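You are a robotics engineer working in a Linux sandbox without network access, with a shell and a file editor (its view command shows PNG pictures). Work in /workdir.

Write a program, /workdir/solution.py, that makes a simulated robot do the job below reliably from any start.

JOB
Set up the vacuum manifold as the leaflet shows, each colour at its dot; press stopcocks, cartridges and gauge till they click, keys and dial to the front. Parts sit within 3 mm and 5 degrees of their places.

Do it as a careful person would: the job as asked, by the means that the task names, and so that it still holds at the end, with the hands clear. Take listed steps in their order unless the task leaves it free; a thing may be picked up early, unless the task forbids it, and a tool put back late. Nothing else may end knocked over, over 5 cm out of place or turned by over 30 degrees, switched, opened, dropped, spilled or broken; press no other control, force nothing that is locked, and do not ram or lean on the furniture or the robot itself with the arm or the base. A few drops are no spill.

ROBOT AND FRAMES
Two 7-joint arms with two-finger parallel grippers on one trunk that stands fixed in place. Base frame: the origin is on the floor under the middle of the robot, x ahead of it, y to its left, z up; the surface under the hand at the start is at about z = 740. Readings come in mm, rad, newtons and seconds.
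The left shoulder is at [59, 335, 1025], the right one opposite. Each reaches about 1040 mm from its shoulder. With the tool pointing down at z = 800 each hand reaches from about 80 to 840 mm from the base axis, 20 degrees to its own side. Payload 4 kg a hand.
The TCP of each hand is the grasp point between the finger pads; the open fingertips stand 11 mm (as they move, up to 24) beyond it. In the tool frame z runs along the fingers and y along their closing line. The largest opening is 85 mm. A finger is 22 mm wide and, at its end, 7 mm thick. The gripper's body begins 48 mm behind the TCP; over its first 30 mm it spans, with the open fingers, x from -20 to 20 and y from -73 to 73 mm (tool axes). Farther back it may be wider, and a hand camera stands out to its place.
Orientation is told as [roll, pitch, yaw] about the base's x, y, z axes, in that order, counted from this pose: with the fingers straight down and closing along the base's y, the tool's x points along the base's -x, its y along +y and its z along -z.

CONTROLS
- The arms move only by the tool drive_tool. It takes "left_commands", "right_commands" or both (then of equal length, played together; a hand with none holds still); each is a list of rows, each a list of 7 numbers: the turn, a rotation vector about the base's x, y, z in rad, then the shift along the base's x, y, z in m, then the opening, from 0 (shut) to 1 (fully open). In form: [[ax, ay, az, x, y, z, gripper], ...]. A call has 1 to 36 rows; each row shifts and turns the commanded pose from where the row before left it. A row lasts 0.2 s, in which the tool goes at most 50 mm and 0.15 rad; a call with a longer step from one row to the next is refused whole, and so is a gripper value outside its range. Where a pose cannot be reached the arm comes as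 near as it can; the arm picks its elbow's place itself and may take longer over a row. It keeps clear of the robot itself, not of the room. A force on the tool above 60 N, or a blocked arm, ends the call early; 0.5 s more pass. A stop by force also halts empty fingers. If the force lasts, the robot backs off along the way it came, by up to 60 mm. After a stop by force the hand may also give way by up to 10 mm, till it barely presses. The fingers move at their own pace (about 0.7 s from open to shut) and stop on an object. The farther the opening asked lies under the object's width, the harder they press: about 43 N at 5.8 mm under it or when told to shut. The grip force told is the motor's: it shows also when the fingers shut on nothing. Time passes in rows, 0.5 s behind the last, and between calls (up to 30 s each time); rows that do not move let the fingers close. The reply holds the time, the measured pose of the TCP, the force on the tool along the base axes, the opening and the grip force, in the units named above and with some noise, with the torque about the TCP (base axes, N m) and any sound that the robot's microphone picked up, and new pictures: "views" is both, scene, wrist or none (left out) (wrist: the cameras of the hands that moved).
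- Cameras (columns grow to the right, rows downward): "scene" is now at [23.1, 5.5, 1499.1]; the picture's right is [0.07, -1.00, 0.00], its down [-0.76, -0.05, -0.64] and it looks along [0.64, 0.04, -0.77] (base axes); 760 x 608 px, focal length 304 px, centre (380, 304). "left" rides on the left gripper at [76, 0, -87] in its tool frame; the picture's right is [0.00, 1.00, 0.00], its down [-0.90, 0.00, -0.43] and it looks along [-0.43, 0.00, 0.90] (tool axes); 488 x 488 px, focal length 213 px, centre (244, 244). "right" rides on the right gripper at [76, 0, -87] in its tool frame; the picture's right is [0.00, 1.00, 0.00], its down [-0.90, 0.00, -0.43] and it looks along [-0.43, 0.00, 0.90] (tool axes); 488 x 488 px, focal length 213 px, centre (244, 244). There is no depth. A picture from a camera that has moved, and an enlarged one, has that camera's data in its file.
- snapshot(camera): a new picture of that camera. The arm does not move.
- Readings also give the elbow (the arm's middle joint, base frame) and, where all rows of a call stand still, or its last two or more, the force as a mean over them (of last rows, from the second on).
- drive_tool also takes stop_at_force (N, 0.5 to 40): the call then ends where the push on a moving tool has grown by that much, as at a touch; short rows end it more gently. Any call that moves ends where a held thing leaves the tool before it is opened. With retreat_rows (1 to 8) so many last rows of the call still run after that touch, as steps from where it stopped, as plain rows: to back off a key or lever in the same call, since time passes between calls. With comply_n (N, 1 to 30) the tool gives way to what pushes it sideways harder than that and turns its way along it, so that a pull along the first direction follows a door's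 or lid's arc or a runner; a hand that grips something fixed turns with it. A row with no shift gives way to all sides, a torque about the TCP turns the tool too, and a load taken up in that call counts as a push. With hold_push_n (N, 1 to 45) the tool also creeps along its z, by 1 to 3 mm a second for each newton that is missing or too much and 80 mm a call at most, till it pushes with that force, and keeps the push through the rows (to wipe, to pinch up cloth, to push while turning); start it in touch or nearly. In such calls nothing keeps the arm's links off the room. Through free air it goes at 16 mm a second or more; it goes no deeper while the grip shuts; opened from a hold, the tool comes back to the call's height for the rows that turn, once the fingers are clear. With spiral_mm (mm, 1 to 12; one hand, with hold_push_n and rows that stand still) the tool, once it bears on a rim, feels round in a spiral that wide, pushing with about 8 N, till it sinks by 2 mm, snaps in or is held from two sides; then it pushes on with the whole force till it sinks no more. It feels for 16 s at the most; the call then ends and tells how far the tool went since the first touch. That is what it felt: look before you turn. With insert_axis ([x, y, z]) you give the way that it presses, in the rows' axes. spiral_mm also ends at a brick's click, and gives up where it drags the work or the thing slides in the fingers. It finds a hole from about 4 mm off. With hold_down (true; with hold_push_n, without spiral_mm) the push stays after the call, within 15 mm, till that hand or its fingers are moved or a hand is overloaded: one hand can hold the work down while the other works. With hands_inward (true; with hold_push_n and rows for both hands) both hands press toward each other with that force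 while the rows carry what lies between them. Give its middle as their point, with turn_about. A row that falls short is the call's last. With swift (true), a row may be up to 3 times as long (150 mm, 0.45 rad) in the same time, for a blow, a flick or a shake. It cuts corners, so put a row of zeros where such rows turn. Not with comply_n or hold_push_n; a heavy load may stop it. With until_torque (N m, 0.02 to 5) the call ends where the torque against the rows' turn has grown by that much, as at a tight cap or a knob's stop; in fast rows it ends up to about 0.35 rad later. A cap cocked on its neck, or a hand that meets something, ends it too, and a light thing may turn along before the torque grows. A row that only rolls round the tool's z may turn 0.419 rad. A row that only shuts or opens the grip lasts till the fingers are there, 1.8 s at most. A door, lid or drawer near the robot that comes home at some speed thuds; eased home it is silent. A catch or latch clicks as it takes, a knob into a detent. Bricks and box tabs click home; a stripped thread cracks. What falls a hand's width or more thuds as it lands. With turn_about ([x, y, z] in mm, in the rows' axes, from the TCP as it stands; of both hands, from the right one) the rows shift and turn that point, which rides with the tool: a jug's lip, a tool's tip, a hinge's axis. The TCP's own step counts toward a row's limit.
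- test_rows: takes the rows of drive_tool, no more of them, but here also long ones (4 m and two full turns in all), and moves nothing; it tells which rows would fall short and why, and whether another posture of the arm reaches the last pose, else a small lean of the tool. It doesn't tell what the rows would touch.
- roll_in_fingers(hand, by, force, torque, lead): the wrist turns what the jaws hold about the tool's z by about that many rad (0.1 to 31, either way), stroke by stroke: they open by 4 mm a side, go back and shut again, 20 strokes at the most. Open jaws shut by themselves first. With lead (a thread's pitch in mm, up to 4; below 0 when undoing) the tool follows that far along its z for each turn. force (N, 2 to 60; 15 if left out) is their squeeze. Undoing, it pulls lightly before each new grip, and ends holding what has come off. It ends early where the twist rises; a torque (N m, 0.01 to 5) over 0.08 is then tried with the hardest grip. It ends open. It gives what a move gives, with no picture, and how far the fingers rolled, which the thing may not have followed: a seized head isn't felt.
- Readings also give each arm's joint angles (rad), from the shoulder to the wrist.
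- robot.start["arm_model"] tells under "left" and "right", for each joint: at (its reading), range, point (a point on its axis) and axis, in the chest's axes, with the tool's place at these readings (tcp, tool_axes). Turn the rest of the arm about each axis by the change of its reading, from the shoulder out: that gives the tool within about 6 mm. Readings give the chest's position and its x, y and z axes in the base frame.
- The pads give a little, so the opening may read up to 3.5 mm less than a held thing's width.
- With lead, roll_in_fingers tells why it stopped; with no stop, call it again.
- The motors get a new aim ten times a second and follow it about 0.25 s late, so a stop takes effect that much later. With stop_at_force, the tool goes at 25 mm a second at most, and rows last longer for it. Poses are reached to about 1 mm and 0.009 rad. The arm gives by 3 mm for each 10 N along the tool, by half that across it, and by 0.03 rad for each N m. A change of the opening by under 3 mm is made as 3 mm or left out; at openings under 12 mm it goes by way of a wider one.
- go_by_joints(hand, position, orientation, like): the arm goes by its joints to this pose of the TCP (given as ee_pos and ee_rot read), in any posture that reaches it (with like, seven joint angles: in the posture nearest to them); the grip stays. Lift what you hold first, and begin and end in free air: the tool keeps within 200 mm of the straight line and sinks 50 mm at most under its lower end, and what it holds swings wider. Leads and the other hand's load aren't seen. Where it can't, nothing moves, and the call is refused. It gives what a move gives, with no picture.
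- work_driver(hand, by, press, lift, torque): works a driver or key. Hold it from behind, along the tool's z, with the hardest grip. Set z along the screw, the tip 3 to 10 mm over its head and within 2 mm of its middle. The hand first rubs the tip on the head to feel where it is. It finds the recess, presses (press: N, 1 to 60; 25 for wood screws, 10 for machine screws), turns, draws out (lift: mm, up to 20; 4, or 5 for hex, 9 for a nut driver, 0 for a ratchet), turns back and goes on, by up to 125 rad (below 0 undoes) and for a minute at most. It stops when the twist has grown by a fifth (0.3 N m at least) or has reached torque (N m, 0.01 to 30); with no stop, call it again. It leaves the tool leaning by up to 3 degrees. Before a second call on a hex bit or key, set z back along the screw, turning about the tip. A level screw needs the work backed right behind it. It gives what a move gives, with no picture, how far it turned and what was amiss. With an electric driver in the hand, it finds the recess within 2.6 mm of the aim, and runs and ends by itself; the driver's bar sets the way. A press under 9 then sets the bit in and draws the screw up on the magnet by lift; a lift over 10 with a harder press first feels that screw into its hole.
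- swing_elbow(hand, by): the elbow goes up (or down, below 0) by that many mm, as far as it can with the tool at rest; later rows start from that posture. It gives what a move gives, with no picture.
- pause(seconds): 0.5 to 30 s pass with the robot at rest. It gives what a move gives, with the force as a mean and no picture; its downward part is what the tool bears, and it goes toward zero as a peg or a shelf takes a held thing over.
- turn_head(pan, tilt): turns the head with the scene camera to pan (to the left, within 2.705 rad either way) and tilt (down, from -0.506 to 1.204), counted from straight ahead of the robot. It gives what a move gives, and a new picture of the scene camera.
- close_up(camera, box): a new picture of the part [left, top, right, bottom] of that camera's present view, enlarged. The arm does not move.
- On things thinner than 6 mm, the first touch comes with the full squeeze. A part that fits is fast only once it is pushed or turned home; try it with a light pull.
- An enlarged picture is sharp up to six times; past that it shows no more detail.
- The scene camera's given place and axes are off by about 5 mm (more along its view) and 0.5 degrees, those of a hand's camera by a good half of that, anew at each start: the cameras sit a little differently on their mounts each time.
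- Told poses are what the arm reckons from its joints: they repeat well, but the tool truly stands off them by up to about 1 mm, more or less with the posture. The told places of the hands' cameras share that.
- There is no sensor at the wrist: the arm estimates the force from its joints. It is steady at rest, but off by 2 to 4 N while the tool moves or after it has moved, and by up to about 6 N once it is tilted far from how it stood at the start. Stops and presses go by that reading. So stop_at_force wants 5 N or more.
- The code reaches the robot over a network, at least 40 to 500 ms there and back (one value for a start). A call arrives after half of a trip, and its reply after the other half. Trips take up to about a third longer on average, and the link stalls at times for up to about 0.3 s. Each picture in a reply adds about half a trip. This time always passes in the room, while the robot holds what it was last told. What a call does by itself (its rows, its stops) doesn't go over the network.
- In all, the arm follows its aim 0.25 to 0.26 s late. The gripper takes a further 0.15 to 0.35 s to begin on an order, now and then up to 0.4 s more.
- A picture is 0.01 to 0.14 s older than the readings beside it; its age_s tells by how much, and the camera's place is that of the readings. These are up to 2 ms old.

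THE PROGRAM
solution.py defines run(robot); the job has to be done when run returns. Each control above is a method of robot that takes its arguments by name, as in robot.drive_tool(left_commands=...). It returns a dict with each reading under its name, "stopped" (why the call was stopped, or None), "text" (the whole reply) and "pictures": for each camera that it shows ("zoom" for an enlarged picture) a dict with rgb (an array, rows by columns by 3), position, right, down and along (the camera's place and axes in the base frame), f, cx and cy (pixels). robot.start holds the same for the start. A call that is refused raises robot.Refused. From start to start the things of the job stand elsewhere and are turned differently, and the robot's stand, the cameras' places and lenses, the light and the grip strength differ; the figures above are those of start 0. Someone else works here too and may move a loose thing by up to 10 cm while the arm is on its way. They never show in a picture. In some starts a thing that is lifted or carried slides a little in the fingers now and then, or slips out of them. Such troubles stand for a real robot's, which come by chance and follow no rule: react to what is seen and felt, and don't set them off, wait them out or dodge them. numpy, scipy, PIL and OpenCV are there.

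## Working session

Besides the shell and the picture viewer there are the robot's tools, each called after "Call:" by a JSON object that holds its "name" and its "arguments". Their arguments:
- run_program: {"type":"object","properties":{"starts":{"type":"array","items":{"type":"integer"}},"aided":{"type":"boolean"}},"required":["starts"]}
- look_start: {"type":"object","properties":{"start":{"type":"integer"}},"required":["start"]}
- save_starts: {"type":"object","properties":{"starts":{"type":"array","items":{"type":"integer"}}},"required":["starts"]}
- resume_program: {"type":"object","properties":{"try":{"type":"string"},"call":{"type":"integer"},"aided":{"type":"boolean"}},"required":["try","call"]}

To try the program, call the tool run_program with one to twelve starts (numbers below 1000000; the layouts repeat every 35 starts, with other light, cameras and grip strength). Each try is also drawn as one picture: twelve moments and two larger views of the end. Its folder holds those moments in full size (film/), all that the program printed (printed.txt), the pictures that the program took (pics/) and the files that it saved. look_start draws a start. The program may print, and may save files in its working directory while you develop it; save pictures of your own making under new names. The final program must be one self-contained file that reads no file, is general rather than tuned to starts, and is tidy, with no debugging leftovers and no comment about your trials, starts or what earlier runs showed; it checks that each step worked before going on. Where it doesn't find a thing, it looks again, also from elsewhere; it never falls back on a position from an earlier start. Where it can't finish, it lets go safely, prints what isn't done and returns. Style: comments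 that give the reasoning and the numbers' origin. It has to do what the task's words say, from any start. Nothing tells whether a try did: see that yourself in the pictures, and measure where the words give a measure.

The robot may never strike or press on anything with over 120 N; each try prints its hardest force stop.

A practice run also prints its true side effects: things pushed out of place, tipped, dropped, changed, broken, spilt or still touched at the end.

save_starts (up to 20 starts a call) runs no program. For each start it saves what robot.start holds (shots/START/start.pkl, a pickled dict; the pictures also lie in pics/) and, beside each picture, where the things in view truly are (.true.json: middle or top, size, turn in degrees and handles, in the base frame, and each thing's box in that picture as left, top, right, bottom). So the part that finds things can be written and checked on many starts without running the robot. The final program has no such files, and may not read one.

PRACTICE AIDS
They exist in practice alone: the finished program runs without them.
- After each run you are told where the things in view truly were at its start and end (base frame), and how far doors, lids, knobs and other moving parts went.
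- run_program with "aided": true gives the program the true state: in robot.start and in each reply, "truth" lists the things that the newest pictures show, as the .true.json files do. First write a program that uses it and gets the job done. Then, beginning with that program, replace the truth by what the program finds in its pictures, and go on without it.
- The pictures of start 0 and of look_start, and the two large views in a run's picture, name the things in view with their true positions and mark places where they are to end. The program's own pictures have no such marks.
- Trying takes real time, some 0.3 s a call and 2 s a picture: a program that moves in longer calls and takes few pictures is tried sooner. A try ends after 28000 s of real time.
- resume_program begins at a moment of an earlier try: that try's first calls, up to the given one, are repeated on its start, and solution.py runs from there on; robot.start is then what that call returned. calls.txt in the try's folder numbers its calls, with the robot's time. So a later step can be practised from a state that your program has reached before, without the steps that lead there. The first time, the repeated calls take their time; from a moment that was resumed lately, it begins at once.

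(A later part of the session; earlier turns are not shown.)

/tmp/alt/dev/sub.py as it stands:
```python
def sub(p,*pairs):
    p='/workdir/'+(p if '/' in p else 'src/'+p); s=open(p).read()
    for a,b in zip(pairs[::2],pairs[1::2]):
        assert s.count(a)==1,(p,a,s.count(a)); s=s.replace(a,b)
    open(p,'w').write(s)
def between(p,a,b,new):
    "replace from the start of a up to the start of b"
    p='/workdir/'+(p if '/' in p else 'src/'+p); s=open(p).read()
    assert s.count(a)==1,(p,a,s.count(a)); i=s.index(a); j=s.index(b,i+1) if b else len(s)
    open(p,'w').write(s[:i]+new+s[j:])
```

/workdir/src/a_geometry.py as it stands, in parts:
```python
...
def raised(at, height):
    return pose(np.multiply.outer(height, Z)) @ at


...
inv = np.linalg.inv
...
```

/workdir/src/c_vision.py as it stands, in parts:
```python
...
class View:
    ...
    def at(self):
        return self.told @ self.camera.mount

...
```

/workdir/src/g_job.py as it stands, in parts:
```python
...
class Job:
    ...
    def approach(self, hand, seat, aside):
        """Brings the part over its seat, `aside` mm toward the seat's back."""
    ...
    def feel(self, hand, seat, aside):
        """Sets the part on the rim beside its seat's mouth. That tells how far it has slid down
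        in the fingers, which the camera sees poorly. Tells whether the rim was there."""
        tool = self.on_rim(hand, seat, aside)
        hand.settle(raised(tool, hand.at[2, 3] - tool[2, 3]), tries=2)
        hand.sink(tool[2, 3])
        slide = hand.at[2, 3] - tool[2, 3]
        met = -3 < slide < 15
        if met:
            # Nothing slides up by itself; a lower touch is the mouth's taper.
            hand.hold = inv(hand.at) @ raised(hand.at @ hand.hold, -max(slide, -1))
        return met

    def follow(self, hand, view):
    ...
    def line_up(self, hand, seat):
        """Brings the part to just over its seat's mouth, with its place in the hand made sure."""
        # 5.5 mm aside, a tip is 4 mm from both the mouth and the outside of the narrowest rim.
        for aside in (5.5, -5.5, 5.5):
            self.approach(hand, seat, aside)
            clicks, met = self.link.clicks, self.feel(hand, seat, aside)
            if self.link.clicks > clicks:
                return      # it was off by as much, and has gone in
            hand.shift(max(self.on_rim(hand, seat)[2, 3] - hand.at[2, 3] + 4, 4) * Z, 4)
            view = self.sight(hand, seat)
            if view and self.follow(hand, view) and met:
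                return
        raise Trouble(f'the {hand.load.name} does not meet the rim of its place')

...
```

```bash
cd /workdir && cat src/e_hand.py; cat dev/debug.py
```

```text
# --------------------------------------------------------------------- hands

class Trouble(Exception):
    """A step did not work. The room's model is left so that it can be tried again."""


@contextmanager
def carrying_on(record=None):
    """Tells of a trouble, notes it if there is a record, and goes on after the block."""
    try:
        yield
    except Trouble as trouble:
        print(trouble)
        if record is not None:
            record.append(str(trouble))


class Link:
    """Calls the robot, and keeps its latest readings and the clicks that it has heard."""

    def __init__(self, robot):
        self.robot, self.readings, self.clicks = robot, dict(robot.start), 0

    def __call__(self, control, **arguments):
        try:
            reply = getattr(self.robot, control)(**arguments)
        except self.robot.Refused as refusal:
            raise Trouble(f'{control} was refused: {refusal}') from refusal
        self.readings.update(reply)
        self.clicks += any(line.startswith('heard') and ('snap' in line or 'click' in line)
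                           for line in reply['text'].splitlines())
        return reply


class Hand:
    FULL_WIDTH = 85
    GIVE = 0.7          # mm that the arm yields for each newton, as measured pressing down

    def __init__(self, link, side):
        self.link, self.side = link, side
        self.sign = 1 if side == 'left' else -1
        self.shoulder = np.array([59, 335 * self.sign, 1025])
        self.camera, self.bias, self.pictures = Camera(shift=3, turn=0.35), np.zeros(3), 0
        self.lens = View(link.readings['pictures'][side], self.camera, None)
        self.eye = inv(self.at) @ self.lens.told
        self.opening = self.FULL_WIDTH
        self.handicap = 0       # a cost on its use, which grows each time that it fails to get somewhere
        # The thing held, its pose in the tool's frame, and the kind of grip.
        self.load = self.hold = self.style = None
        # Out of the other hand's way, out of the head's view, and short of the side wall.
        spot, yaw = ((380, 560, 1000), 215) if side == 'left' else ((420, -330, 1000), 180)
        self.rest = pose(spot, rad(yaw) * Z) @ DOWN

    def reading(self, name):
        return np.array(self.link.readings[f'{self.side}_{name}'], float)

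    @property
    def at(self):
        turn = Rotation.from_euler('xyz', self.reading('ee_rot')).as_rotvec()
        return pose(self.reading('ee_pos') + self.bias, turn) @ DOWN

    @property
    def width(self):
        return float(self.reading('grip_width'))

    @property
    def force(self):
        return self.reading('contact_force')

    @property
    def rolls(self):
        """Whether the fingers hold a stopcock's or port's round stem, which they don't square."""
        return self.width < 14.5

    @property
    def resting(self):
        return norm(origin(self.at) - origin(self.rest)) < 20

    @property
    def flipped(self):
        """Whether the wrist has gone over to its mirrored posture, which the planning doesn't know."""
        roll, bend = self.reading('joint angles')[4:6]
        return bend < 0 or abs(roll) > 2

    @property
    def shape(self):
        return fingers_shape(self.width) + wrist_shape(self.width)

    def rows(self, poses, step=45):
        """Rows that lead through these poses, by at most `step` mm and 0.14 rad a row."""
        rows = []
        for a, b in zip(poses, poses[1:]):
            turn, shift = rotvec(b @ inv(a)), origin(b) - origin(a)
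            count = int(max(norm(shift) / step, norm(turn) / 0.14)) + 1
            rows += [[*(turn / count), *(shift / count / 1000), self.opening / self.FULL_WIDTH]] * count
        return rows

    def drive(self, rows, **options):
        """Plays the rows; tells why they were cut short, if they were."""
        stopped = None
        while rows and not stopped:
            commands = {f'{self.side}_commands': np.array(rows[:36]).tolist()}
            stopped = self.link('drive_tool', views='none', **commands, **options)['stopped']
            rows = rows[36:]
        if self.load:
            self.load.at = self.at @ self.hold
            if self.width < self.style.widths[0] / 3 or 'left the tool' in (stopped or ''):
                self.lose()
        return stopped

    def lose(self):
        """Gives up a load that has slipped. The fingers may have caught it again by an edge; that
        hold won't last, so it is then set down on the spot."""
        thing, self.load = self.load, None
        thing.found = False
        self.grip(0)
        if self.width > 0.5:
            height = self.at[2, 3]
            self.shift(min(TABLE_Z + 25 - height, 0) * Z, 5, stop_at_force=8)
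            self.grip(self.width + 12)
            self.shift((height - self.at[2, 3]) * Z, 10)
        raise Trouble(f'the {thing.name} slipped out of the fingers')

    def fail(self, why):
        self.handicap += 3
        raise Trouble(f'the {self.side} hand {why}')

    def take(self, thing, grip):
        self.load, self.hold, self.style = thing, inv(self.at) @ thing.at, grip
        thing.host = None

    def shift(self, by, step=45, **options):
        return self.drive(self.rows([np.eye(4), pose(by)], step), **options)

    def settle(self, goal, tries=3):
        """Closes in on a pose nearby. The motors' aims come in steps of 1 mm and 0.5 degrees,
        so half of that is as near as it is sure to get."""
        for _ in range(tries):
            miss = origin(goal) - origin(self.at)
            if max(*abs(miss[:2]), abs(miss[2]) / 2) < 0.55 and norm(rotvec(goal @ inv(self.at))) < 0.01:
                return
            if self.drive(self.rows([self.at, goal], 20)):
                self.fail('was stopped')
        if norm(origin(goal) - origin(self.at)) > 2.5:
            self.fail('does not get there')

    def grip(self, opening):
        self.opening = min(opening, self.FULL_WIDTH)
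        self.shift((0, 0, 0))

    def sink(self, height):
        """Goes down till it bears with 8 N on something that is expected at about this height.
        The stop makes the arm give way, so that it is left with no load, sideways or down."""
        way = pose(np.outer([self.at[2, 3], min(self.at[2, 3], height + 10), height - 12], Z))
        if not self.drive(self.rows(way[:2], 5) + self.rows(way[1:], 2), stop_at_force=8):
            self.shift((self.at[2, 3] - height + 12) * Z, 8)

    def unload(self, free):
        """Backs off till the push is gone; `free` is the force read before the touch."""
        for _ in range(4):
            push = (self.force - free)[2]
            if push < 3:
                return
            self.shift(0.9 * self.GIVE * push * Z, 8)

    def wiggle(self, radius, rise=-12):
        """Goes twice round a small circle, lifted or else bearing down with 9 N, and eases off."""
        turn = np.arange(17) * np.pi / 4
        way = np.c_[radius * np.cos(turn), radius * np.sin(turn), rise * np.minimum(turn / np.pi, 1)]
        aim = origin(self.at) + way[-1] * Z
        if self.drive(self.rows(pose([0 * Z, *way, way[-1] * Z]))):
            aim = origin(self.at)
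        self.shift((origin(self.at) - aim) * Z, 8)

    def press(self, free, most, lowest, over):
        """Pushes down by about 4 N at a time till something clicks, the push is at its most,
        or the hand is under the height `lowest`; then backs off. Past the first 5 N, which give
        the fingertips a hold, it pushes harder only when it is `over` that point."""
        clicks, aim = self.link.clicks, origin(self.at)
        for _ in range(25):
            push, at = self.force - free, origin(self.at)
            if self.link.clicks > clicks or push[2] > most or at[2] < lowest:
                break
            # The arm swerves under load, which shows as a side force or as a drift; both are
            # steered against, to keep the push straight.
            miss = (over - at)[:2]
            step = np.append(0.15 * push[:2] + 0.6 * miss * (push[2] > 5 or norm(miss) < 2),
                             -3 * (push[2] < 5 or norm(miss) < 2))
            aim = origin(self.at) if self.shift(step, 3) else aim + step
        self.shift(origin(self.at) - aim, 8)
        self.unload(free)

    def unwind(self):
        """Brings the wrist's joints to the middle of their ranges, high over the table."""
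        self.shift(max(1000 - self.at[2, 3], 0) * Z)
        bearing = np.arctan2(*(origin(self.at) - self.shoulder)[1::-1])
        spot = self.shoulder + spin(bearing)[:3, :3] @ (480, 0, -25)
        self.link('go_by_joints', hand=self.side, position=spot.tolist(),
                  orientation=[0, 0, float(wrapped(bearing + np.pi))],
                  like=[float(-self.sign * bearing), 0.5, 0, 1.5, 0, 1.2, 0])

    def cross(self, rows, edge):
        """Plays the rows of a long move with the elbow kept up, which the planning counts on, and
        off the wall past the table's right `edge`. Tells why they were cut short, if they were."""
        stopped = None
        while rows and not stopped:
            # The elbow goes sideways by up to 300 mm for each rad that a leaning hand turns, and
            # follows the hand by 0.6 of its way. The arm is about 70 mm thick there.
            steps = np.array(rows)
            drift = np.cumsum(300 * norm(steps[:, :3]) + 600 * np.maximum(-steps[:, 4], 0))
            count = 1 + np.searchsorted(drift, max(self.reading('elbow')[1] - edge - 70, 40))
            stopped, rows = self.drive(rows[:count]), rows[count:]
            way, elbow = unit(wrist_of(self.at) - self.shoulder), self.reading('elbow') - self.shoulder
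            aside = unit(elbow - way * (elbow @ way)) @ unit(np.cross(way, Z))
            if not -0.35 < aside < (0.35 if self.reading('elbow')[1] > edge + 130 else 0.07):
                self.link('swing_elbow', hand=self.side, by=150)
        return stopped

    def picture(self, points=None):
        """The whole view, or the square that holds these points, enlarged up to three times."""
        if points is None:
            picture = self.link('snapshot', camera=self.side)['pictures'][self.side]
        else:
            self.lens.told = self.at @ self.eye
            q, full = self.lens.pixel(points), self.lens.size.min()
            side = int(np.clip(np.ptp(q, axis=0).max(), full / 3, full))
            corner = np.clip((q.min(0) + q.max(0) - side) / 2, 0, full - side).astype(int)
            frame = [*corner.tolist(), *(corner + side).tolist()]
            picture = self.link('close_up', camera=self.side, box=frame)['pictures']['zoom']
        # The tool's told place is steadily a millimetre or so off its camera's. That would count
        # twice where a part is turned round on its way, so the mean of it is added to the readings.
        self.pictures += 1
        self.bias += (picture['position'] - carry(self.at, LENS)) / self.pictures
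        return picture


# ---- development hooks
import pickle, time, os, traceback
np.set_printoptions(precision=2, suppress=True, linewidth=220)
_log = open('log.txt', 'w', buffering=1)
_n = [0]
def L(*a): print(*a, file=_log)
_print = print
def print(*a, **k):
    _print(*a, **k)
    if 'file' not in k: _print('>>>', *a, file=_log)
_call = Link.__call__
_truth = []
def _true(t):
    if not _truth: return ''
    things = _truth[0].get('things', _truth[0]) if isinstance(_truth[0], dict) else _truth[0]
    for u in things:
        w = u['name'].split()
        if w[-1] == t.kind and (t.colour is None or w[0] == t.colour):
            e = t.middle - u['centre']
            return f"| err {e.round(1)} yaw {0 if t.kind in ROUND else np.degrees(wrapped(heading(t.at) - rad(u['yaw']))):.1f} tilt {np.degrees(tilt(t.at)):.0f}/{u['tilt']}"
    return ''
def _logged(self, control, **k):
    _n[0] += 1
    r = _call(self, control, **k)
    side = k.get('hand') or ('left' if 'left_commands' in k else 'right' if 'right_commands' in k else None)
    if side:
        rows = np.array(k.get(side + '_commands', [[0] * 7]))
        extra = [l for l in r['text'].split('\n') if l and not l.startswith(('left', 'right', 'chest', 'head', 'clock'))]
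        L(_n[0], f"t{r['clock']:.0f}", side[0], control[:5], len(rows), (rows[:, 3:6].sum(0) * 1000).round(1), 'at', (np.array(r[side + '_ee_pos']) + (_room[0].hands[side == 'right'].bias if _room else 0)).round(1).tolist(), 'F', r[side + '_contact_force'], 'w', r[side + '_grip_width'], r[side + '_grip_force'], *( ['q', r[side + '_joint angles']] if len(rows) > 12 else []), *(['ELBOW', r['right_elbow'][1]] if r['right_elbow'][1] < -380 else []), *extra)
    else: L(_n[0], control, k)
    if 'truth' in r and r.get('pictures'): _truth[:] = [r['truth']]
    return r
Link.__call__ = _logged
_fit = fit
os.makedirs('ov', exist_ok=True)
_k = [0]
def fit(views, loose, others, spans, cameras=(), leads=()):
    before = {t: t.at for t in loose}
    q = _fit(views, loose, others, spans, cameras, leads)
    for t in loose:
        L('   fit', t.name, f'q{q[t]:.2f}', 'd', (origin(t.at) - origin(before[t])).round(1), np.degrees(rotvec(t.at @ inv(before[t]))).round(1), 'at', origin(t.at).round(1), np.degrees(heading(t.at)).round(1), _true(t))
    for c in cameras: L('   mount', origin(c.mount), np.degrees(rotvec(c.mount)))
    if len(views) == 1:
        v = views[0]
        if not hasattr(v, 'canvas'): v.canvas = np.clip(v.rgb[..., ::-1], 0, 255).astype(np.uint8).copy(); v.number = _n[0]
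        for t in loose:
            P = carry(t.at, edges(v, t, others, 3).points)
            for p in v.pixel(P): cv2.circle(v.canvas, tuple(np.round(p).astype(int).tolist()), 1, (255, 0, 255) if q[t] > SURE_EDGES else (0, 0, 255), -1)
        cv2.imwrite(f'ov/{v.number:03d}.jpg', v.canvas)
    return q
_vinit, _balance, _rinit = View.__init__, View.balance, Room.__init__
_room = []
def _ri(self, link): _rinit(self, link); _room.append(self)
def _vi(self, picture, camera, blind): _vinit(self, picture, camera, blind); self.picture = picture
def _bal(self, scene):
    _balance(self, scene)
    self.canvas = np.clip(self.rgb[..., ::-1], 0, 255).astype(np.uint8).copy(); self.number = _n[0]
    cv2.imwrite(f'ov/{self.number:03d}.jpg', self.canvas)
    room = _room[0]
    pickle.dump(dict(picture=dict(self.picture, rgb=cv2.imencode('.jpg', self.picture['rgb'], [cv2.IMWRITE_JPEG_QUALITY, 97, cv2.IMWRITE_JPEG_SAMPLING_FACTOR, cv2.IMWRITE_JPEG_SAMPLING_FACTOR_444])[1]), mount=self.camera.mount, gain=self.camera.gain, blind=self.blind.fields(),
                     things=[(t.at if t.found else None, room.things.index(t.host) if t.host else None) for t in room.things], tools=[h.at for h in room.hands], table=room.table), open(f'ov/{self.number:03d}.pkl', 'wb'))
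    return self
View.__init__, View.balance, Room.__init__ = _vi, _bal, _ri
_search = search
def search(view, labels, thing, stances, places, step):
    s, at = _search(view, labels, thing, stances, places, step)
    L('   search', thing.name, len(places), f'{s:.2f}', origin(at).round(1))
    return s, at
def _wrap(cls, name):
    f = getattr(cls, name)
    def g(self, *a, **k):
        L(f'== {name}', *[x.name if isinstance(x, Thing) else x.side for x in a if isinstance(x, (Thing, Hand))], f'cpu{time.process_time():.0f}')
        r = f(self, *a, **k)
        if name == 'check': L('   check', round(r[0], 2))
        if name == 'plan' and np.isfinite(r[0].cost): L('   plan', r[0].hand.side, f'cost {r[0].cost:.1f} width {r[0].grip.widths} spot {r[0].grip.spot} lean {np.degrees(tilt(r[0].grasp @ DOWN)):.0f}', 'direct' if r[1] is a[1] else f'relay {origin(r[1].at).round()} tilt {np.degrees(tilt(r[1].at)):.0f}')
        return r
    setattr(cls, name, g)
for _c, _names in ((Job, 'install pick plan shove approach feel enter push_home check'), (Hand, 'press wiggle'), (Room, 'survey calibrate find_fallen')):
    for _name in _names.split(): _wrap(_c, _name)
_find_key = Room.find_key
def _fk(self, view, stopcock, at, within):
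    r = _find_key(self, view, stopcock, at, within)
    c = stopcock.copy(); c.at = r
    L('   key', stopcock.name, 'held' if self.holder(stopcock) else 'in ' + str(stopcock.host and stopcock.host.kind), f'turn {np.degrees(wrapped(heading(r) - heading(at))):.1f} to {np.degrees(heading(r)):.1f}', _true(c))
    return r
Room.find_key = _fk
_on_rim = Job.on_rim
def _rim(self, hand, seat, aside=0):
    t = _on_rim(self, hand, seat, aside); L('   rim', origin(t).round(1)); return t
Job.on_rim = _rim
_run = run
def run(robot):
    try: _run(robot)
    except Exception: print(traceback.format_exc())
```

```bash
cd /workdir && sed -n 499,640p 046_start48/log.txt | cut -c1-210
```

```text
sed: can't read 046_start48/log.txt: No such file or directory
```

```bash
cd /workdir && cat src/d_plan.py; cat dev/sum.sh
```

```text
# ------------------------------------------------------------------ planning

DOWN = spin(np.pi, Y)                       # the tool with its fingers down, closing along y
UPPER_ARM, FOREARM, WRIST_TO_TCP = 421, 314, 310        # from the robot's arm model
LENS = (76.3, 0, -86.7)                     # the hand's camera in the tool's frame


def wrist_of(tools):
    return origin(tools) - WRIST_TO_TCP * tools[..., :3, 2]


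def posture(shoulder, tools):
    """For an arm with its elbow up: the wrist as seen from the shoulder, and the last three
    joints' roll (0 with the hand bent downward), bend and twist (0 with the camera outward)."""
    wrist = wrist_of(tools) - shoulder
    stretch, way = norm(wrist)[..., None], unit(wrist)
    cosine = np.clip((FOREARM ** 2 + stretch ** 2 - UPPER_ARM ** 2) / (2 * FOREARM * stretch), -1, 1)
    forearm = way * cosine - unit(Z - way * way[..., 2:]) * np.sqrt(1 - cosine ** 2)
    x, y, z = (dot(forearm, tools[..., :3, i]) for i in range(3))
    aside, fingers = unit(np.cross(Z, way)), tools[..., :3, 2]
    roll = np.arctan2(dot(fingers, aside), dot(fingers, np.cross(aside, forearm)))
    return wrist, roll, np.arccos(np.clip(z, -1, 1)), np.arctan2(y, x)


def strain(shoulder, tools):
    """A cost that is 0 in easy postures and infinite past the limits of fine control: an arm
    all but straight, a wrist over the shoulder, near the trunk or about to flip over, a joint at
    its end."""
    wrist, roll, bend, twist = posture(shoulder, tools)
    excess = np.maximum(0, [(value - easy) / (limit - easy) for value, easy, limit in (
        (norm(wrist), 640, 715), (norm(wrist[..., :2]), 400, 320), (wrist[..., 0], 280, 180),
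        (abs(roll), 1.1, 1.5), (bend, 0.7, 0.45), (bend, 1.6, 1.9), (abs(twist), rad(90), rad(145)),
        (tilt(tools @ DOWN), 0, rad(61)))])
    return np.where(excess.max(0) > 1, np.inf, 2 * (excess ** 2).sum(0))


def between(shoulder, start, end):
    """Poses on a way that swings the wrist round the shoulder, and that turns the last joint
    the way it can go, which need not be the shorter one."""
    ends = np.array([start, end])
    wrist, _, _, twist = posture(shoulder, ends)
    bearing = np.arctan2(wrist[:, 1], wrist[:, 0])
    local = spin(-bearing) @ attitude(ends)
    lean = unit(np.cross(-Z, local[:, :3, 2])) * tilt(local @ DOWN)[:, None]
    yaw = heading(pose(turn=-lean) @ local)
    values = np.c_[bearing, norm(wrist[:, :2]), origin(ends)[:, 2], twist + wrapped(yaw - twist), lean]
    count = 2 + int(max(norm(origin(end) - origin(start)) / 35, abs(np.diff(values[:, 3]))[0] / 0.1,
                        norm(rotvec(inv(start) @ end)) / 0.1))
    bearing, radius, height, yaw, *lean = np.linspace(*values, count).T
    turns = spin(bearing) @ pose(turn=np.transpose(lean)) @ spin(yaw) @ spin(np.pi, X)
    spots = (shoulder + radius[:, None] * spin(bearing)[:, :3, 0] + WRIST_TO_TCP * turns[:, :3, 2])
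    return pose(np.c_[spots[:, :2], height]) @ turns


def pinches(width, bearings, leans, depth):
    """Tool poses that pinch the z axis, with the fingertips' lowest corner at height 0.
    A leaning pad is set so that the axis enters it within `depth` of that height."""
    side = np.where(leans < 0, -1.0, 1.0)[:, None]
    aside = np.minimum(11 * np.cos(leans), depth / np.maximum(np.tan(abs(leans)), 1e-6))[:, None]
    corner = -11 * side * X + finger_reach(width) * Z
    tools = pose(side * aside * X) @ spin(leans, Y) @ DOWN @ pose(-corner)
    return (spin(bearings)[:, None] @ tools).reshape(-1, 4, 4)


ACROSS, ALONG, ANY_WAY = rad([0, 180]), rad([90, 270]), circle(24)
LEANS = rad(np.arange(-52.5, 53, 7.5))
# `spot` is where the fingertips end, in the part's frame: as deep as leaves them clear of its
# seat. `widths` are the opening when holding and when coming or going. In a grip that is not
# `firm` the part swings when it is pushed.
Grip = namedtuple('Grip', 'spot widths bearings cost leans depth firm', defaults=(0, LEANS, 2, True))
GRIPS = {
    'vial': [Grip((0, 0, 28), (18, 26), ANY_WAY), Grip((0, 0, 38), (18, 26), ANY_WAY, 1)],
    'chamber': [Grip((x, 0, 45), (58, 66), ACROSS, abs(x) / 15) for x in (0, -20, 20, -40, 40)],
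    'plate': [Grip((x, 0, 6.8), (58, 66), ACROSS, abs(x) / 15) for x in (0, -20, 20, -40, 40)] + [
        Grip((STATION['blue'], 0, 18.8), (13, 21), ANY_WAY, 4)],
    # The key is too narrow to bear a pad. The fingers go beside it, and open only so far as
    # the next station leaves room; else they take the collar above it.
    'stopcock': [Grip((0, 0, 12), (13.6, 18.5), ALONG),
                 Grip((0, 0, 25.8), (13.6, 21), ANY_WAY, 1, depth=0.5, firm=False)],
    'gauge': [Grip((0, 0, 32), (16, 24), ACROSS), Grip((0, 0, 33), (44, 52), ALONG, 2)],
    # From a lean of 30 degrees on, the pads pass under the flange and hold the barrel along
    # 20 mm; else they meet the flange alone.
    'cartridge': [Grip((0, 0, 15), (15, 27), ANY_WAY, 0, LEANS[abs(LEANS) > rad(29)], 5.5),
                  Grip((0, 0, 22), (15, 27), ANY_WAY, 0.5, LEANS[abs(LEANS) > rad(44)], 5.5),
                  Grip((0, 0, 45), (20.8, 28), ANY_WAY, firm=False)]}
# Tool poses in a part's frame, with the grip and the cost of each.
Options = namedtuple('Options', 'tools grips costs')


def spread(grips):
    """All the tool poses that these grips allow."""
    groups = [pose(g.spot) @ pinches(g.widths[0], g.bearings, g.leans, g.depth) for g in grips]
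    grips = [grip for grip, group in zip(grips, groups) for _ in group]
    return Options(np.concatenate(groups), grips, np.array([grip.cost for grip in grips], float))


def poor_sight(kind, tools):
    """A cost on grasps in which the camera doesn't see the part's foot, or a stopcock's key."""
    _, behind, above = unit(carry(tools, [LENS])[:, 0]).T
    # The gauge's case hides its foot up to 35 degrees off its axis. The collar hides a third of
    # the key from 25 degrees behind it, and all of it from 45.
    need = {'gauge': 38, 'plate': 0, 'chamber': 0}.get(kind, 25)
    return (np.clip((rad(need) - np.arccos(above)) / rad(12), 0, 1.5)
            + np.clip((np.arcsin(behind) - rad(25)) / rad(6), 0, 4) * (kind == 'stopcock'))


@lru_cache
def upright_grasps(kind):
    tools, grips, costs = spread(GRIPS[kind])
    return Options(tools, grips, costs + poor_sight(kind, tools))


def for_pushing(options):
    """The options with a cost on weak grips that outweighs a stopover."""
    return options._replace(costs=options.costs + [11 * (not grip.firm) for grip in options.grips])


def pokes(thing):
    """Ways to press on a part's top: flat with shut fingers, or else with the edge of the
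    fingertips, held 6 mm apart so that they bear on the rim and not in the bore."""
    top = (0, 0, thing.height)
    return spread([Grip(top, (0, 0), ANY_WAY, 0, rad([0]), 1),
                   Grip(top, (6, 6), ANY_WAY, 2, rad([-30, -15, 15, 30]), 0)])


def level_frame(kind, at):
    """A fallen part's frame turned so that x runs to its top and y is level; for the gauge, as
    level as a pair of its sides can be."""
    roll = np.arctan2(-at[2, 1], -at[2, 0])
    return spin(np.round(roll / rad(90)) * rad(90) if kind == 'gauge' else roll) @ spin(rad(-90), Y)


def lying_grips(length, radius, corners, middles, widths):
    """Grips in a level frame; the fingertips end 2 mm over what the part lies on, or else 3.5.
    A hand can't lean by more than 60 degrees, so one that is to stand a part up slants by about
    45 and holds it with a corner of the pads. Upright fingers can only move it to a better place:
    by its sides or, next to a wall, by its two ends."""
    slants = rad([-52.5, -45, -37.5, 37.5, 45, 52.5])
    ways = ([(x, 0, widths, ACROSS, slants, i / 2) for i, x in enumerate(corners)]
            + [(x, 0, own or widths, ACROSS, rad([0]), i) for i, (x, own) in enumerate(middles)]
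            + [(length / 2, y, (length, length + 8), ALONG, rad([0]), 2 + abs(y) / 7) for y in (0, -7, 7)])
    return [Grip((x, y, gap - radius), widths, bearings, cost + gap - 2, leans, 0.01, False)
            for x, y, widths, bearings, leans, cost in ways for gap in (2, 3.5)]


BY_TIP = (-4.5, (5.8, 14))
LYING = {'vial': lying_grips(52.3, 9, (40, 46), ((26, None), (5, None), (47, None)), (18, 26)),
         'stopcock': lying_grips(32.5, 6.8, (28.5, 30, 31.5), ((17, None), (37, None), BY_TIP), (13.6, 21)),
         'cartridge': lying_grips(62.5, 9, (36, 26), ((30, None), (8, None), (62, (20.8, 28))), (15, 27)),
         'gauge': lying_grips(65.6, 8, (43.6,), ((43.6, None),), (44, 52)),
         'gauge on its rim': lying_grips(65.6, 12, (43.6,), ((43.6, None),), (16, 24))}


def grasps(thing, at):
    """The ways to take a part that stands or lies at this pose."""
    if tilt(at) < rad(30) or not thing.small:
        return upright_grasps(thing.kind)
    frame = level_frame(thing.kind, at)
    on_rim = thing.kind == 'gauge' and abs(frame[1, 1]) > 0.5
    tools, grips, costs = spread(LYING['gauge on its rim' if on_rim else thing.kind])
    tools = frame @ tools
    if thing.kind == 'stopcock':        # the fingers have to come down past the key
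        key = (thing.shape[-2:].skin(2) - np.arange(0, 30, 2)[:, None, None] * at[2, :3]).reshape(-1, 3)
        for i, (tool, grip) in enumerate(zip(tools, grips)):
            if union(map(fingers_shape, grip.widths)).moved(tool).distance(key).min() < 0.8:
                costs[i] = np.inf
    return Options(tools, grips, costs + poor_sight(thing.kind, tools))


@lru_cache
def hand_skin(*widths):
    """Points on the fingers and on the rest of the hand, at all these openings."""
    return (np.vstack([fingers_shape(width).skin(4) for width in widths]),
            wrist_shape(max(widths)).skin(13))


class Heights:
    """Maps of how high things stand, each grown sideways by a margin. A hand that is above them
    can also come and go straight down and up."""

    MARGINS = (2, 4, 8, 15, 25)
    CORNER, SIZE = np.array([100, -700]), np.array([1100, 1600])

    def __init__(self, shape, leaflet, table):
        # Till the leaflet has been seen, the hands keep to the near half of the table.
        fence = leaflet.at if leaflet.seen else pose((*table.mean(0), TABLE_Z), rad(-90) * Z)
        self.to_leaflet, self.side = inv(fence), table[0, 1]
        self.maps = {m: np.full(self.SIZE[::-1], TABLE_Z, np.float32) for m in self.MARGINS}
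        # A solid whose top slopes is drawn in terraces: each reaches out to the next corners down.
        terraces = []
        for corners in shape.corners():
            tops = np.unique(corners[:, 2].round())[::-1]
            for top, below in zip(tops, tops[1:] if len(tops) > 1 else tops):
                terraces.append((min(top + 0.5, corners[:, 2].max()), corners[corners[:, 2] > below - 0.6]))
        for top, corners in sorted(terraces, key=lambda terrace: terrace[0]):
            hull = cv2.convexHull(np.rint((corners[:, :2] - self.CORNER) * 16).astype(np.int32))
            for margin, heights in self.maps.items():
                cv2.fillConvexPoly(heights, hull, top, shift=4)
                cv2.polylines(heights, [hull], True, top, 2 * margin - 1, shift=4)

    def ground(self, points, margin=2):
        cell = np.clip(np.rint(points[..., :2] - self.CORNER), 0, self.SIZE - 1).astype(int)
        return self.maps[margin][cell[..., 1], cell[..., 0]]

    def lift(self, points, margin):
        """How far these points have to rise to be above everything."""
        # The leaflet's slope is carried on sideways, 80 mm farther back, to fence off the wall
        # and what stands along it.
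        x, y, _ = np.moveaxis(carry(self.to_leaflet, points), -1, 0)
        slope = TABLE_Z + (y + margin + 5 - 80 * (abs(x) > 216 + margin)) / np.tan(LEAFLET_LEAN)
        return (np.maximum(self.ground(points, margin), slope) - points[..., 2]).max(-1)

    def crowding(self, tool, widths):
        """A cost for how close the hand comes to other things while it shuts or opens."""
        fingers, wrist = (carry(tool, skin) for skin in hand_skin(*widths))
        # A second wall stands just past the table's right edge. And on its way the hand can't climb
        # over something as tall as the other arm, so it needs more room beside that.
        if wrist[:, 1].min() < self.side or self.lift(wrist, 25) > 150:
            return np.inf
        for near, far, cost in zip(self.MARGINS, self.MARGINS[1:], (np.inf, 3, 1.2, 0.4)):
            if self.lift(fingers, near) > -1.2 or self.lift(wrist, far) > -5:
                return cost
        return 0


Plan = namedtuple('Plan', 'cost hand grasp grip goal')


def best_plan(hand, heights, start, goals, options, penalty=0):
    """The cheapest grasp and goal to take a part from `start` (None if it is in the hand).
    Crowding is slow to work out, so it is added in the order of the other costs."""
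    tools, grips, costs = options
    total = costs + strain(hand.shoulder, goals[:, None] @ tools) + np.reshape(penalty, (-1, 1))
    if start is not None:
        total += strain(hand.shoulder, start @ tools)
    best, known = Plan(np.inf, hand, None, None, None), {}
    for g, t in zip(*np.unravel_index(np.argsort(total, axis=None), total.shape)):
        cost = total[g, t]
        if cost >= best.cost:
            break
        for at in (start, goals[g]):
            if at is not None and cost < best.cost:
                tool = at @ tools[t]
                key = (tool.round(2) + 0.0).tobytes(), grips[t].widths
                if key not in known:
                    known[key] = heights.crowding(tool, grips[t].widths)
                cost += known[key]
        if cost < best.cost:
            best = Plan(cost, hand, tools[t], grips[t], g)
    return best
#!/bin/bash
# the story of a try in short
for d in /workdir/runs/$1*; do echo "--- $d"; grep -v "fit key" $d/log.txt | grep -n -E "^== (install|shove|push_home)|   plan .*(relay|width \(.*, -)|>>>|   check (inf|[1-9])" | cut -c1-${2:-130} | sed 's/ cpu[0-9]*//' | awk '/== install/{h=$0;next}{if(h!=""){print h;h=""};print}' | uniq -f1 -c | cut -c6-; done
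```

```bash
cd /workdir && sed -n 499,600p runs/046_start48/log.txt | cut -c1-190; ls 046_start53 | head
```

```text
== install red stopcock cpu74
== pick red stopcock cpu74
== plan red stopcock cpu74
   plan left cost 0.5 width (13.6, 18.5) spot (0, 0, 12) lean 8 direct
214 t465 l drive 18 [  53.3 -229.3 -148.2] at [481.8, -102.9, 824.0] F [0.7, -1.6, 2.5] w 18.5 0.0 q [0.763, 0.89, -0.195, 1.23, 0.323, 1.023, -1.471]
215 snapshot {'camera': 'left'}
   fit red stopcock q0.87 d [-2.1  2.3 -0. ] [0.  0.  0.2] at [484.5 -98.9 748.5] -65.9 | err [-0.2  1.  -0.2] yaw 0.1 tilt 0/0
216 close_up {'camera': 'left', 'box': [157, 178, 319, 340]}
   key red stopcock in rack turn -0.2 to -66.1 | err [-0.2  1.  -0.2] yaw -0.1 tilt 0/0
== plan red stopcock cpu75
   plan left cost 0.5 width (13.6, 18.5) spot (0, 0, 12) lean 8 direct
217 t468 l drive 5 [-0.2  2.7 -5.3] at [481.4, -100.6, 818.8] F [1.1, -3.7, 1.2] w 18.5 0.1
218 close_up {'camera': 'left', 'box': [160, 182, 322, 344]}
   fit red stopcock q0.85 d [ 0.3 -0.1 -0. ] [ 0.   0.  -0.3] at [484.8 -99.  748.5] -66.4 | err [ 0.1  1.  -0.2] yaw -0.4 tilt 0/0
219 t471 l drive 7 [  0.    0.  -32.6] at [481.9, -100.6, 785.7] F [3.1, -2.9, 0.5] w 18.5 0.1
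220 t473 l drive 1 [0. 0. 0.] at [481.8, -100.3, 785.8] F [3.5, -2.9, 0.6] w 13.5 35.7
221 close_up {'camera': 'left', 'box': [159, 202, 321, 364]}
   fit red stopcock q0.89 d [-0.3  0.7  0. ] [0.  0.  0.2] at [484.5 -98.2 748.5] -66.3 | err [-0.2  1.8 -0.2] yaw -1.3 tilt 0/0
222 t475 l drive 3 [ 0.  0. 12.] at [481.4, -100.2, 798.1] F [2.5, -2.3, -1.9] w 13.5 36.0
== plan red stopcock cpu75
   plan left cost 0.0 width (13.6, 18.5) spot (0, 0, 12) lean 8 direct
== approach left cpu75
223 t482 l drive 29 [-17.1 239.8  99.2] at [465.0, 138.7, 897.6] F [2.0, -4.0, 0.6] w 13.3 35.7 q [-0.248, 0.637, -0.93, 1.794, 0.518, 0.895, 0.517]
224 t484 l swing 1 [0 0 0] at [464.4, 139.1, 897.3] F [2.6, -1.1, 0.4] w 13.3 35.5
225 close_up {'camera': 'left', 'box': [159, 187, 321, 349]}
   fit plate q0.91 d [ 0.4 -1.4  0.1] [ 0.   0.  -0.1] at [378.3 125.1 819.1] -169.9 | err [0.3 0.1 0.1] yaw 0.1 tilt 0/0
== feel left cpu75
   rim [464.8 138.2 882.3]
226 t485 l drive 1 [ 0.3 -1.   0. ] at [465.4, 138.4, 897.3] F [2.0, 0.5, 0.4] w 13.3 35.4
227 t486 l drive 1 [-0.6 -0.2  0. ] at [464.5, 138.5, 897.1] F [2.1, -0.8, 0.1] w 13.3 36.0
228 t490 l drive 13 [  0.    0.  -26.8] at [464.9, 138.2, 878.4] F [2.8, -2.2, 2.5] w 13.3 35.5 q [0.119, 0.508, -0.347, 1.829, 0.091, 0.756, 0.906] stopped in row 12 (left hand): the force 
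   rim [463.8 143.6 882.3]
229 t491 l drive 2 [0.  0.  7.9] at [464.5, 138.2, 886.4] F [2.6, -1.5, -0.3] w 13.3 35.8
230 close_up {'camera': 'left', 'box': [158, 188, 320, 350]}
   fit plate q0.81 d [ 0.1 -0.1  0. ] [0.  0.  0.2] at [378.4 125.  819. ] -169.7 | err [ 0.4 -0.   0.1] yaw 0.3 tilt 0/0
   fit red stopcock q0.38 d [ 0.6  0.1 -0. ] [-0.  -0.  -2.1] at [466.4 135.3 849.1] -171.9 | err [ 2.7  0.2 -3.6] yaw -17.9 tilt 0/3
   fit red stopcock q0.65 d [-0.3  3.5 -0. ] [-0.1 -0.   4.2] at [465.5 138.8 849.1] -165.5 | err [ 1.2  3.6 -3.6] yaw -11.5 tilt 0/3
   fit red stopcock q0.71 d [ 0.1  1.5 -0. ] [-4.5 -0.8  4.1] at [465.9 136.7 849.1] -165.7 | err [ 1.4  2.8 -4.1] yaw -11.7 tilt 4/3
   key red stopcock held turn 14.8 to -150.7 | err [ 0.   3.1 -3.6] yaw 3.3 tilt 0/3
== approach left cpu76
231 t494 l drive 8 [-1.4  7.8 11. ] at [463.4, 146.1, 897.1] F [-0.1, -2.7, 0.7] w 13.3 35.8
232 close_up {'camera': 'left', 'box': [158, 184, 320, 346]}
   fit plate q0.77 d [-0.3  0.1 -0. ] [ 0.   0.  -0.2] at [378.1 125.1 819. ] -169.9 | err [ 0.1  0.1 -0. ] yaw 0.1 tilt 0/0
   search plate 21 0.11 [379.4 129.  819. ]
   fit plate q0.77 d [-1.3 -3.9 -0.1] [ 0.   0.  -0.2] at [378.1 125.1 818.9] -169.9 | err [ 0.1  0.1 -0. ] yaw 0.1 tilt 0/0
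== feel left cpu76
   rim [462.9 145.8 882.3]
233 t498 l drive 13 [  0.    0.  -26.8] at [463.8, 146.1, 878.4] F [1.6, -0.9, 3.2] w 13.3 35.6 q [0.026, 0.543, -0.449, 1.796, 0.138, 0.817, 1.216] stopped in row 12 (left hand): the force 
   rim [463.9 140.4 882.3]
234 t499 l drive 2 [0.  0.  7.9] at [463.2, 146.1, 886.3] F [3.3, -1.7, -1.7] w 13.3 35.8
235 close_up {'camera': 'left', 'box': [158, 184, 320, 346]}
   fit plate q0.71 d [ 0.2 -0.2 -0.1] [0. 0. 0.] at [378.4 124.9 818.9] -169.9 | err [ 0.4 -0.1 -0.1] yaw 0.1 tilt 0/0
   search plate 21 0.11 [379.1 130.1 819. ]
   fit plate q0.70 d [-0.8 -5.2 -0.1] [0.  0.  1.5] at [378.4 124.9 818.9] -169.9 | err [ 0.4 -0.1 -0.1] yaw 0.1 tilt 0/0
   fit red stopcock q0.54 d [-0.8 -0.1  0. ] [ 0.1 -0.  -2.3] at [463.5 146.1 849. ] -172.2 | err [ 0.8  3.1 -3.7] yaw 0.8 tilt 0/3
   fit red stopcock q0.61 d [-0.7 -0.1  0. ] [ 0.  -0.  -2.1] at [463.5 146.1 849. ] -172.0 | err [ 0.8  3.1 -3.7] yaw 1.0 tilt 0/3
   fit red stopcock q0.66 d [-1.1 -2.   0. ] [-4.   0.6 -3.4] at [463.2 144.3 849. ] -173.4 | err [ 0.8  2.4 -4.1] yaw -0.4 tilt 4/3
   key red stopcock held turn 0.1 to -171.9 | err [ 0.8  3.1 -3.7] yaw 1.1 tilt 0/3
== approach left cpu77
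236 t502 l drive 5 [  2.6 -11.1  11.1] at [465.4, 135.1, 897.1] F [2.2, -1.4, 2.4] w 13.3 36.0
237 close_up {'camera': 'left', 'box': [162, 191, 324, 353]}
   fit plate q0.78 d [-0.2  0.2 -0. ] [ 0.   0.  -0.3] at [378.2 125.1 819. ] -170.2 | err [ 0.2  0.1 -0. ] yaw -0.2 tilt 0/0
   search plate 21 0.09 [377.4 128.9 819. ]
== feel left cpu77
   rim [465.6 134.8 882.3]
238 t506 l drive 13 [  0.    0.  -26.8] at [465.6, 134.8, 871.0] F [1.1, -0.7, 2.7] w 13.3 36.1 q [0.059, 0.564, -0.436, 1.787, 0.14, 0.801, 1.164]
239 t508 l drive 1 [0.  0.  0.7] at [465.6, 134.8, 872.1] F [0.6, -1.1, 1.3] w 13.3 35.9
   rim [464.7 140.2 882.3]
240 t509 l drive 4 [ 0.   0.  14.2] at [465.7, 134.8, 886.4] F [1.7, -3.9, -1.0] w 13.3 35.5
241 close_up {'camera': 'left', 'box': [163, 192, 325, 354]}
   fit plate q0.80 d [ 0.1  0.4 -0.1] [0.  0.  0.6] at [378.3 125.5 818.9] -169.6 | err [ 0.3 -0.5 -0.1] yaw 0.4 tilt 0/0
   search plate 21 0.08 [378.2 129.1 819. ]
   fit red stopcock q0.53 d [0.1 0.  0. ] [-0.1  0.  -1.8] at [466.  134.8 849.1] -171.8 | err [ 0.4  2.8 -3.6] yaw -0.8 tilt 0/3
   fit red stopcock q0.50 d [0.1 0.  0. ] [-0.1  0.  -1.7] at [466.  134.8 849.1] -171.7 | err [ 0.4  2.8 -3.6] yaw -0.7 tilt 0/3
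   fit red stopcock q0.67 d [-0. -2.  0.] [-4.4  0.5 -2.7] at [465.8 132.8 849.1] -172.8 | err [ 0.4  2.  -4.1] yaw -1.8 tilt 4/3
   key red stopcock held turn 0.5 to -172.3 | err [ 0.4  2.  -4.1] yaw -1.3 tilt 4/3
>>> the red stopcock does not meet the rim of its place
== plan red stopcock cpu78
   plan left cost 0.0 width (13.6, 18.5) spot (0, 0, 12) lean 3 direct
== approach left cpu78
242 t512 l drive 5 [-0.4  0.4 11. ] at [465.9, 135.9, 897.0] F [2.7, -3.3, 1.1] w 13.3 35.6
243 close_up {'camera': 'left', 'box': [163, 187, 325, 349]}
   fit plate q0.84 d [-0.1  0.2 -0.1] [ 0.   0.  -0.3] at [378.1 125.7 818.9] -169.9 | err [ 0.1 -0.3 -0.1] yaw 0.1 tilt 0/0
== feel left cpu78
   rim [465.2 134.9 882.3]
244 t514 l drive 1 [-0.6 -1.   0. ] at [465.3, 134.1, 897.2] F [2.8, -1.4, 0.2] w 13.3 35.8
245 t515 l drive 1 [-0.   0.8 -0.2] at [464.6, 135.5, 896.9] F [3.5, -2.2, -1.0] w 13.3 35.2
246 t518 l drive 13 [  0.    0.  -26.5] at [465.4, 135.2, 878.5] F [1.6, -1.6, 3.1] w 13.3 35.9 q [0.145, 0.545, -0.387, 1.765, 0.195, 0.85, 1.047] stopped in row 11 (left hand): the force o
   rim [464.2 140.3 882.3]
247 t519 l drive 2 [0.  0.  7.9] at [464.8, 135.2, 886.1] F [0.9, -3.4, 0.7] w 13.3 35.1
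248 close_up {'camera': 'left', 'box': [162, 189, 324, 351]}
   fit plate q0.73 d [ 0.1  0.  -0.2] [0.  0.  0.2] at [378.2 125.7 818.8] -169.8 | err [ 0.2 -0.3 -0.2] yaw 0.2 tilt 0/0
   search plate 21 0.11 [378.1 123.7 819. ]
   fit plate q0.73 d [ 0.1  2.  -0.2] [ 0.   0.  -1.3] at [378.2 125.7 818.8] -169.8 | err [ 0.2 -0.3 -0.2] yaw 0.2 tilt 0/0
   fit red stopcock q0.73 d [ 0.2 -0.1 -0. ] [ 0.  -0.   0.9] at [465.6 135.9 848.7] -169.3 | err [ 0.7  1.9 -4. ] yaw -0.3 tilt 0/2
   fit red stopcock q0.68 d [-0.  0. -0.] [ 0.1 -0.   0.7] at [465.4 135.9 848.7] -169.5 | err [ 0.5  1.9 -4. ] yaw -0.5 tilt 0/2
   fit red stopcock q0.68 d [-0.  0. -0.] [ 0.2 -0.   0.8] at [465.4 136.  848.7] -169.4 | err [ 0.5  1.9 -4. ] yaw -0.4 tilt 0/2
   key red stopcock held turn 3.6 to -165.7 | err [ 0.4  1.8 -4. ] yaw 3.3 tilt 0/2
== approach left cpu79
249 t522 l drive 5 [-1.7 11.  11.3] at [463.0, 146.4, 897.5] F [2.1, -5.5, -0.1] w 13.3 36.0
250 close_up {'camera': 'left', 'box': [159, 179, 321, 341]}
   fit plate q0.82 d [-0.2  0.1 -0.1] [ 0.  0. -0.] at [378.  125.8 818.9] -169.8 | err [ 0.  -0.2 -0.1] yaw 0.2 tilt 0/0ls: cannot access '046_start53': No such file or directory
```

```bash
cd /workdir && cp -r src /tmp/src_047pre && python3 - <<'EOF'
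exec(open('/workdir/dev/sub.py').read())
sub('g_job.py',
'''        """Sets the part on the rim beside its seat's mouth. That tells how far it has slid down
        in the fingers, which the camera sees poorly. Tells whether the rim was there."""
''',
'''        """Sets the part on the rim beside its seat's mouth. Gives how far it has slid down in the
        fingers by that, which the camera sees poorly."""
''',
'''        slide = hand.at[2, 3] - tool[2, 3]
        met = -3 < slide < 15
        if met:
            # Nothing slides up by itself; a lower touch is the mouth's taper.
            hand.hold = inv(hand.at) @ raised(hand.at @ hand.hold, -max(slide, -1))
        return met
''',
'''        return hand.at[2, 3] - tool[2, 3]
''',
'''        # 5.5 mm aside, a tip is 4 mm from both the mouth and the outside of the narrowest rim.
        for aside in (5.5, -5.5, 5.5):
            self.approach(hand, seat, aside)
            clicks, met = self.link.clicks, self.feel(hand, seat, aside)
            if self.link.clicks > clicks:
                return      # it was off by as much, and has gone in
''',
'''        touch = np.inf
        # 5.5 mm aside, a tip is 4 mm from both the mouth and the outside of the narrowest rim.
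        for aside in (5.5, -5.5, 5.5):
            self.approach(hand, seat, aside)
            clicks, slide = self.link.clicks, self.feel(hand, seat, aside)
            if self.link.clicks > clicks:
                return      # it was off by as much, and has gone in
            # A low touch is taken for the mouth's taper, unless it is the same on both sides.
            twice, touch = abs(hand.at[2, 3] - touch) < 0.7, hand.at[2, 3]
            met = (-7 if twice else -3) < slide < 15
            if met:
                hand.hold = inv(hand.at) @ raised(hand.at @ hand.hold, -(slide if twice else max(slide, -1)))
''')
EOF
awk 'length>110' src/*.py; sed -n 1,60p dev/tfall.py
```

```text
import sys; sys.path.insert(0,'/workdir/dev')
from lib import *
import time
CASES=[('027',311,314,317,'yellow stopcock',(586,-142,761)),('028',317,320,323,'yellow stopcock',(613,-195,750)),('029',634,637,641,'red cartridge',(390,523,749)),('030',279,282,285,'red stopcock',(470,95,745))]
def found(run,o,a,b,name,true):
    ov,room=saved(run,o); t=room.by[name]; t.found=False; t.host=None; t.at=pose(np.array(true)+(60,-50,80))
    views=[saved(run,n)[0] for n in (a,b)]
    it=iter(views[::-1] if 'r' in sys.argv else views); room.look_at=lambda *a,**k: None; room.view=lambda *a: next(it)
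    t0=time.time(); room.find_fallen(ov,t)
    print(run,name,t.found,(t.middle-true).round(1),'tilt',np.degrees(tilt(t.at)).round(1),f'{time.time()-t0:.0f}s')
    return room,t,views
if __name__=='__main__':
    _s,_f=search,fit
    import lib
    def s2(view,labels,thing,st,pl,step):
        r=_s(view,labels,thing,st,pl,step); print('  search',len(st),len(pl),round(r[0],2),origin(r[1]).round(),np.degrees(tilt(r[1])).round()); return r
    def f2(views,loose,others,spans,*a,**k):
        r=_f(views,loose,others,spans,*a,**k)
        if spans in ([30],(6,4,3)):
            for t in r: print('     fit',round(r[t],2),t.middle.round(1),np.degrees(tilt(t.at)).round())
        return r
    if 'v' in sys.argv: lib.search,lib.fit=s2,f2
    ims=[]
    for c in CASES:
        room,t,views=found(*c); ims+=[drawn(v,[t]) for v in views]
    sheet(ims,4)
```

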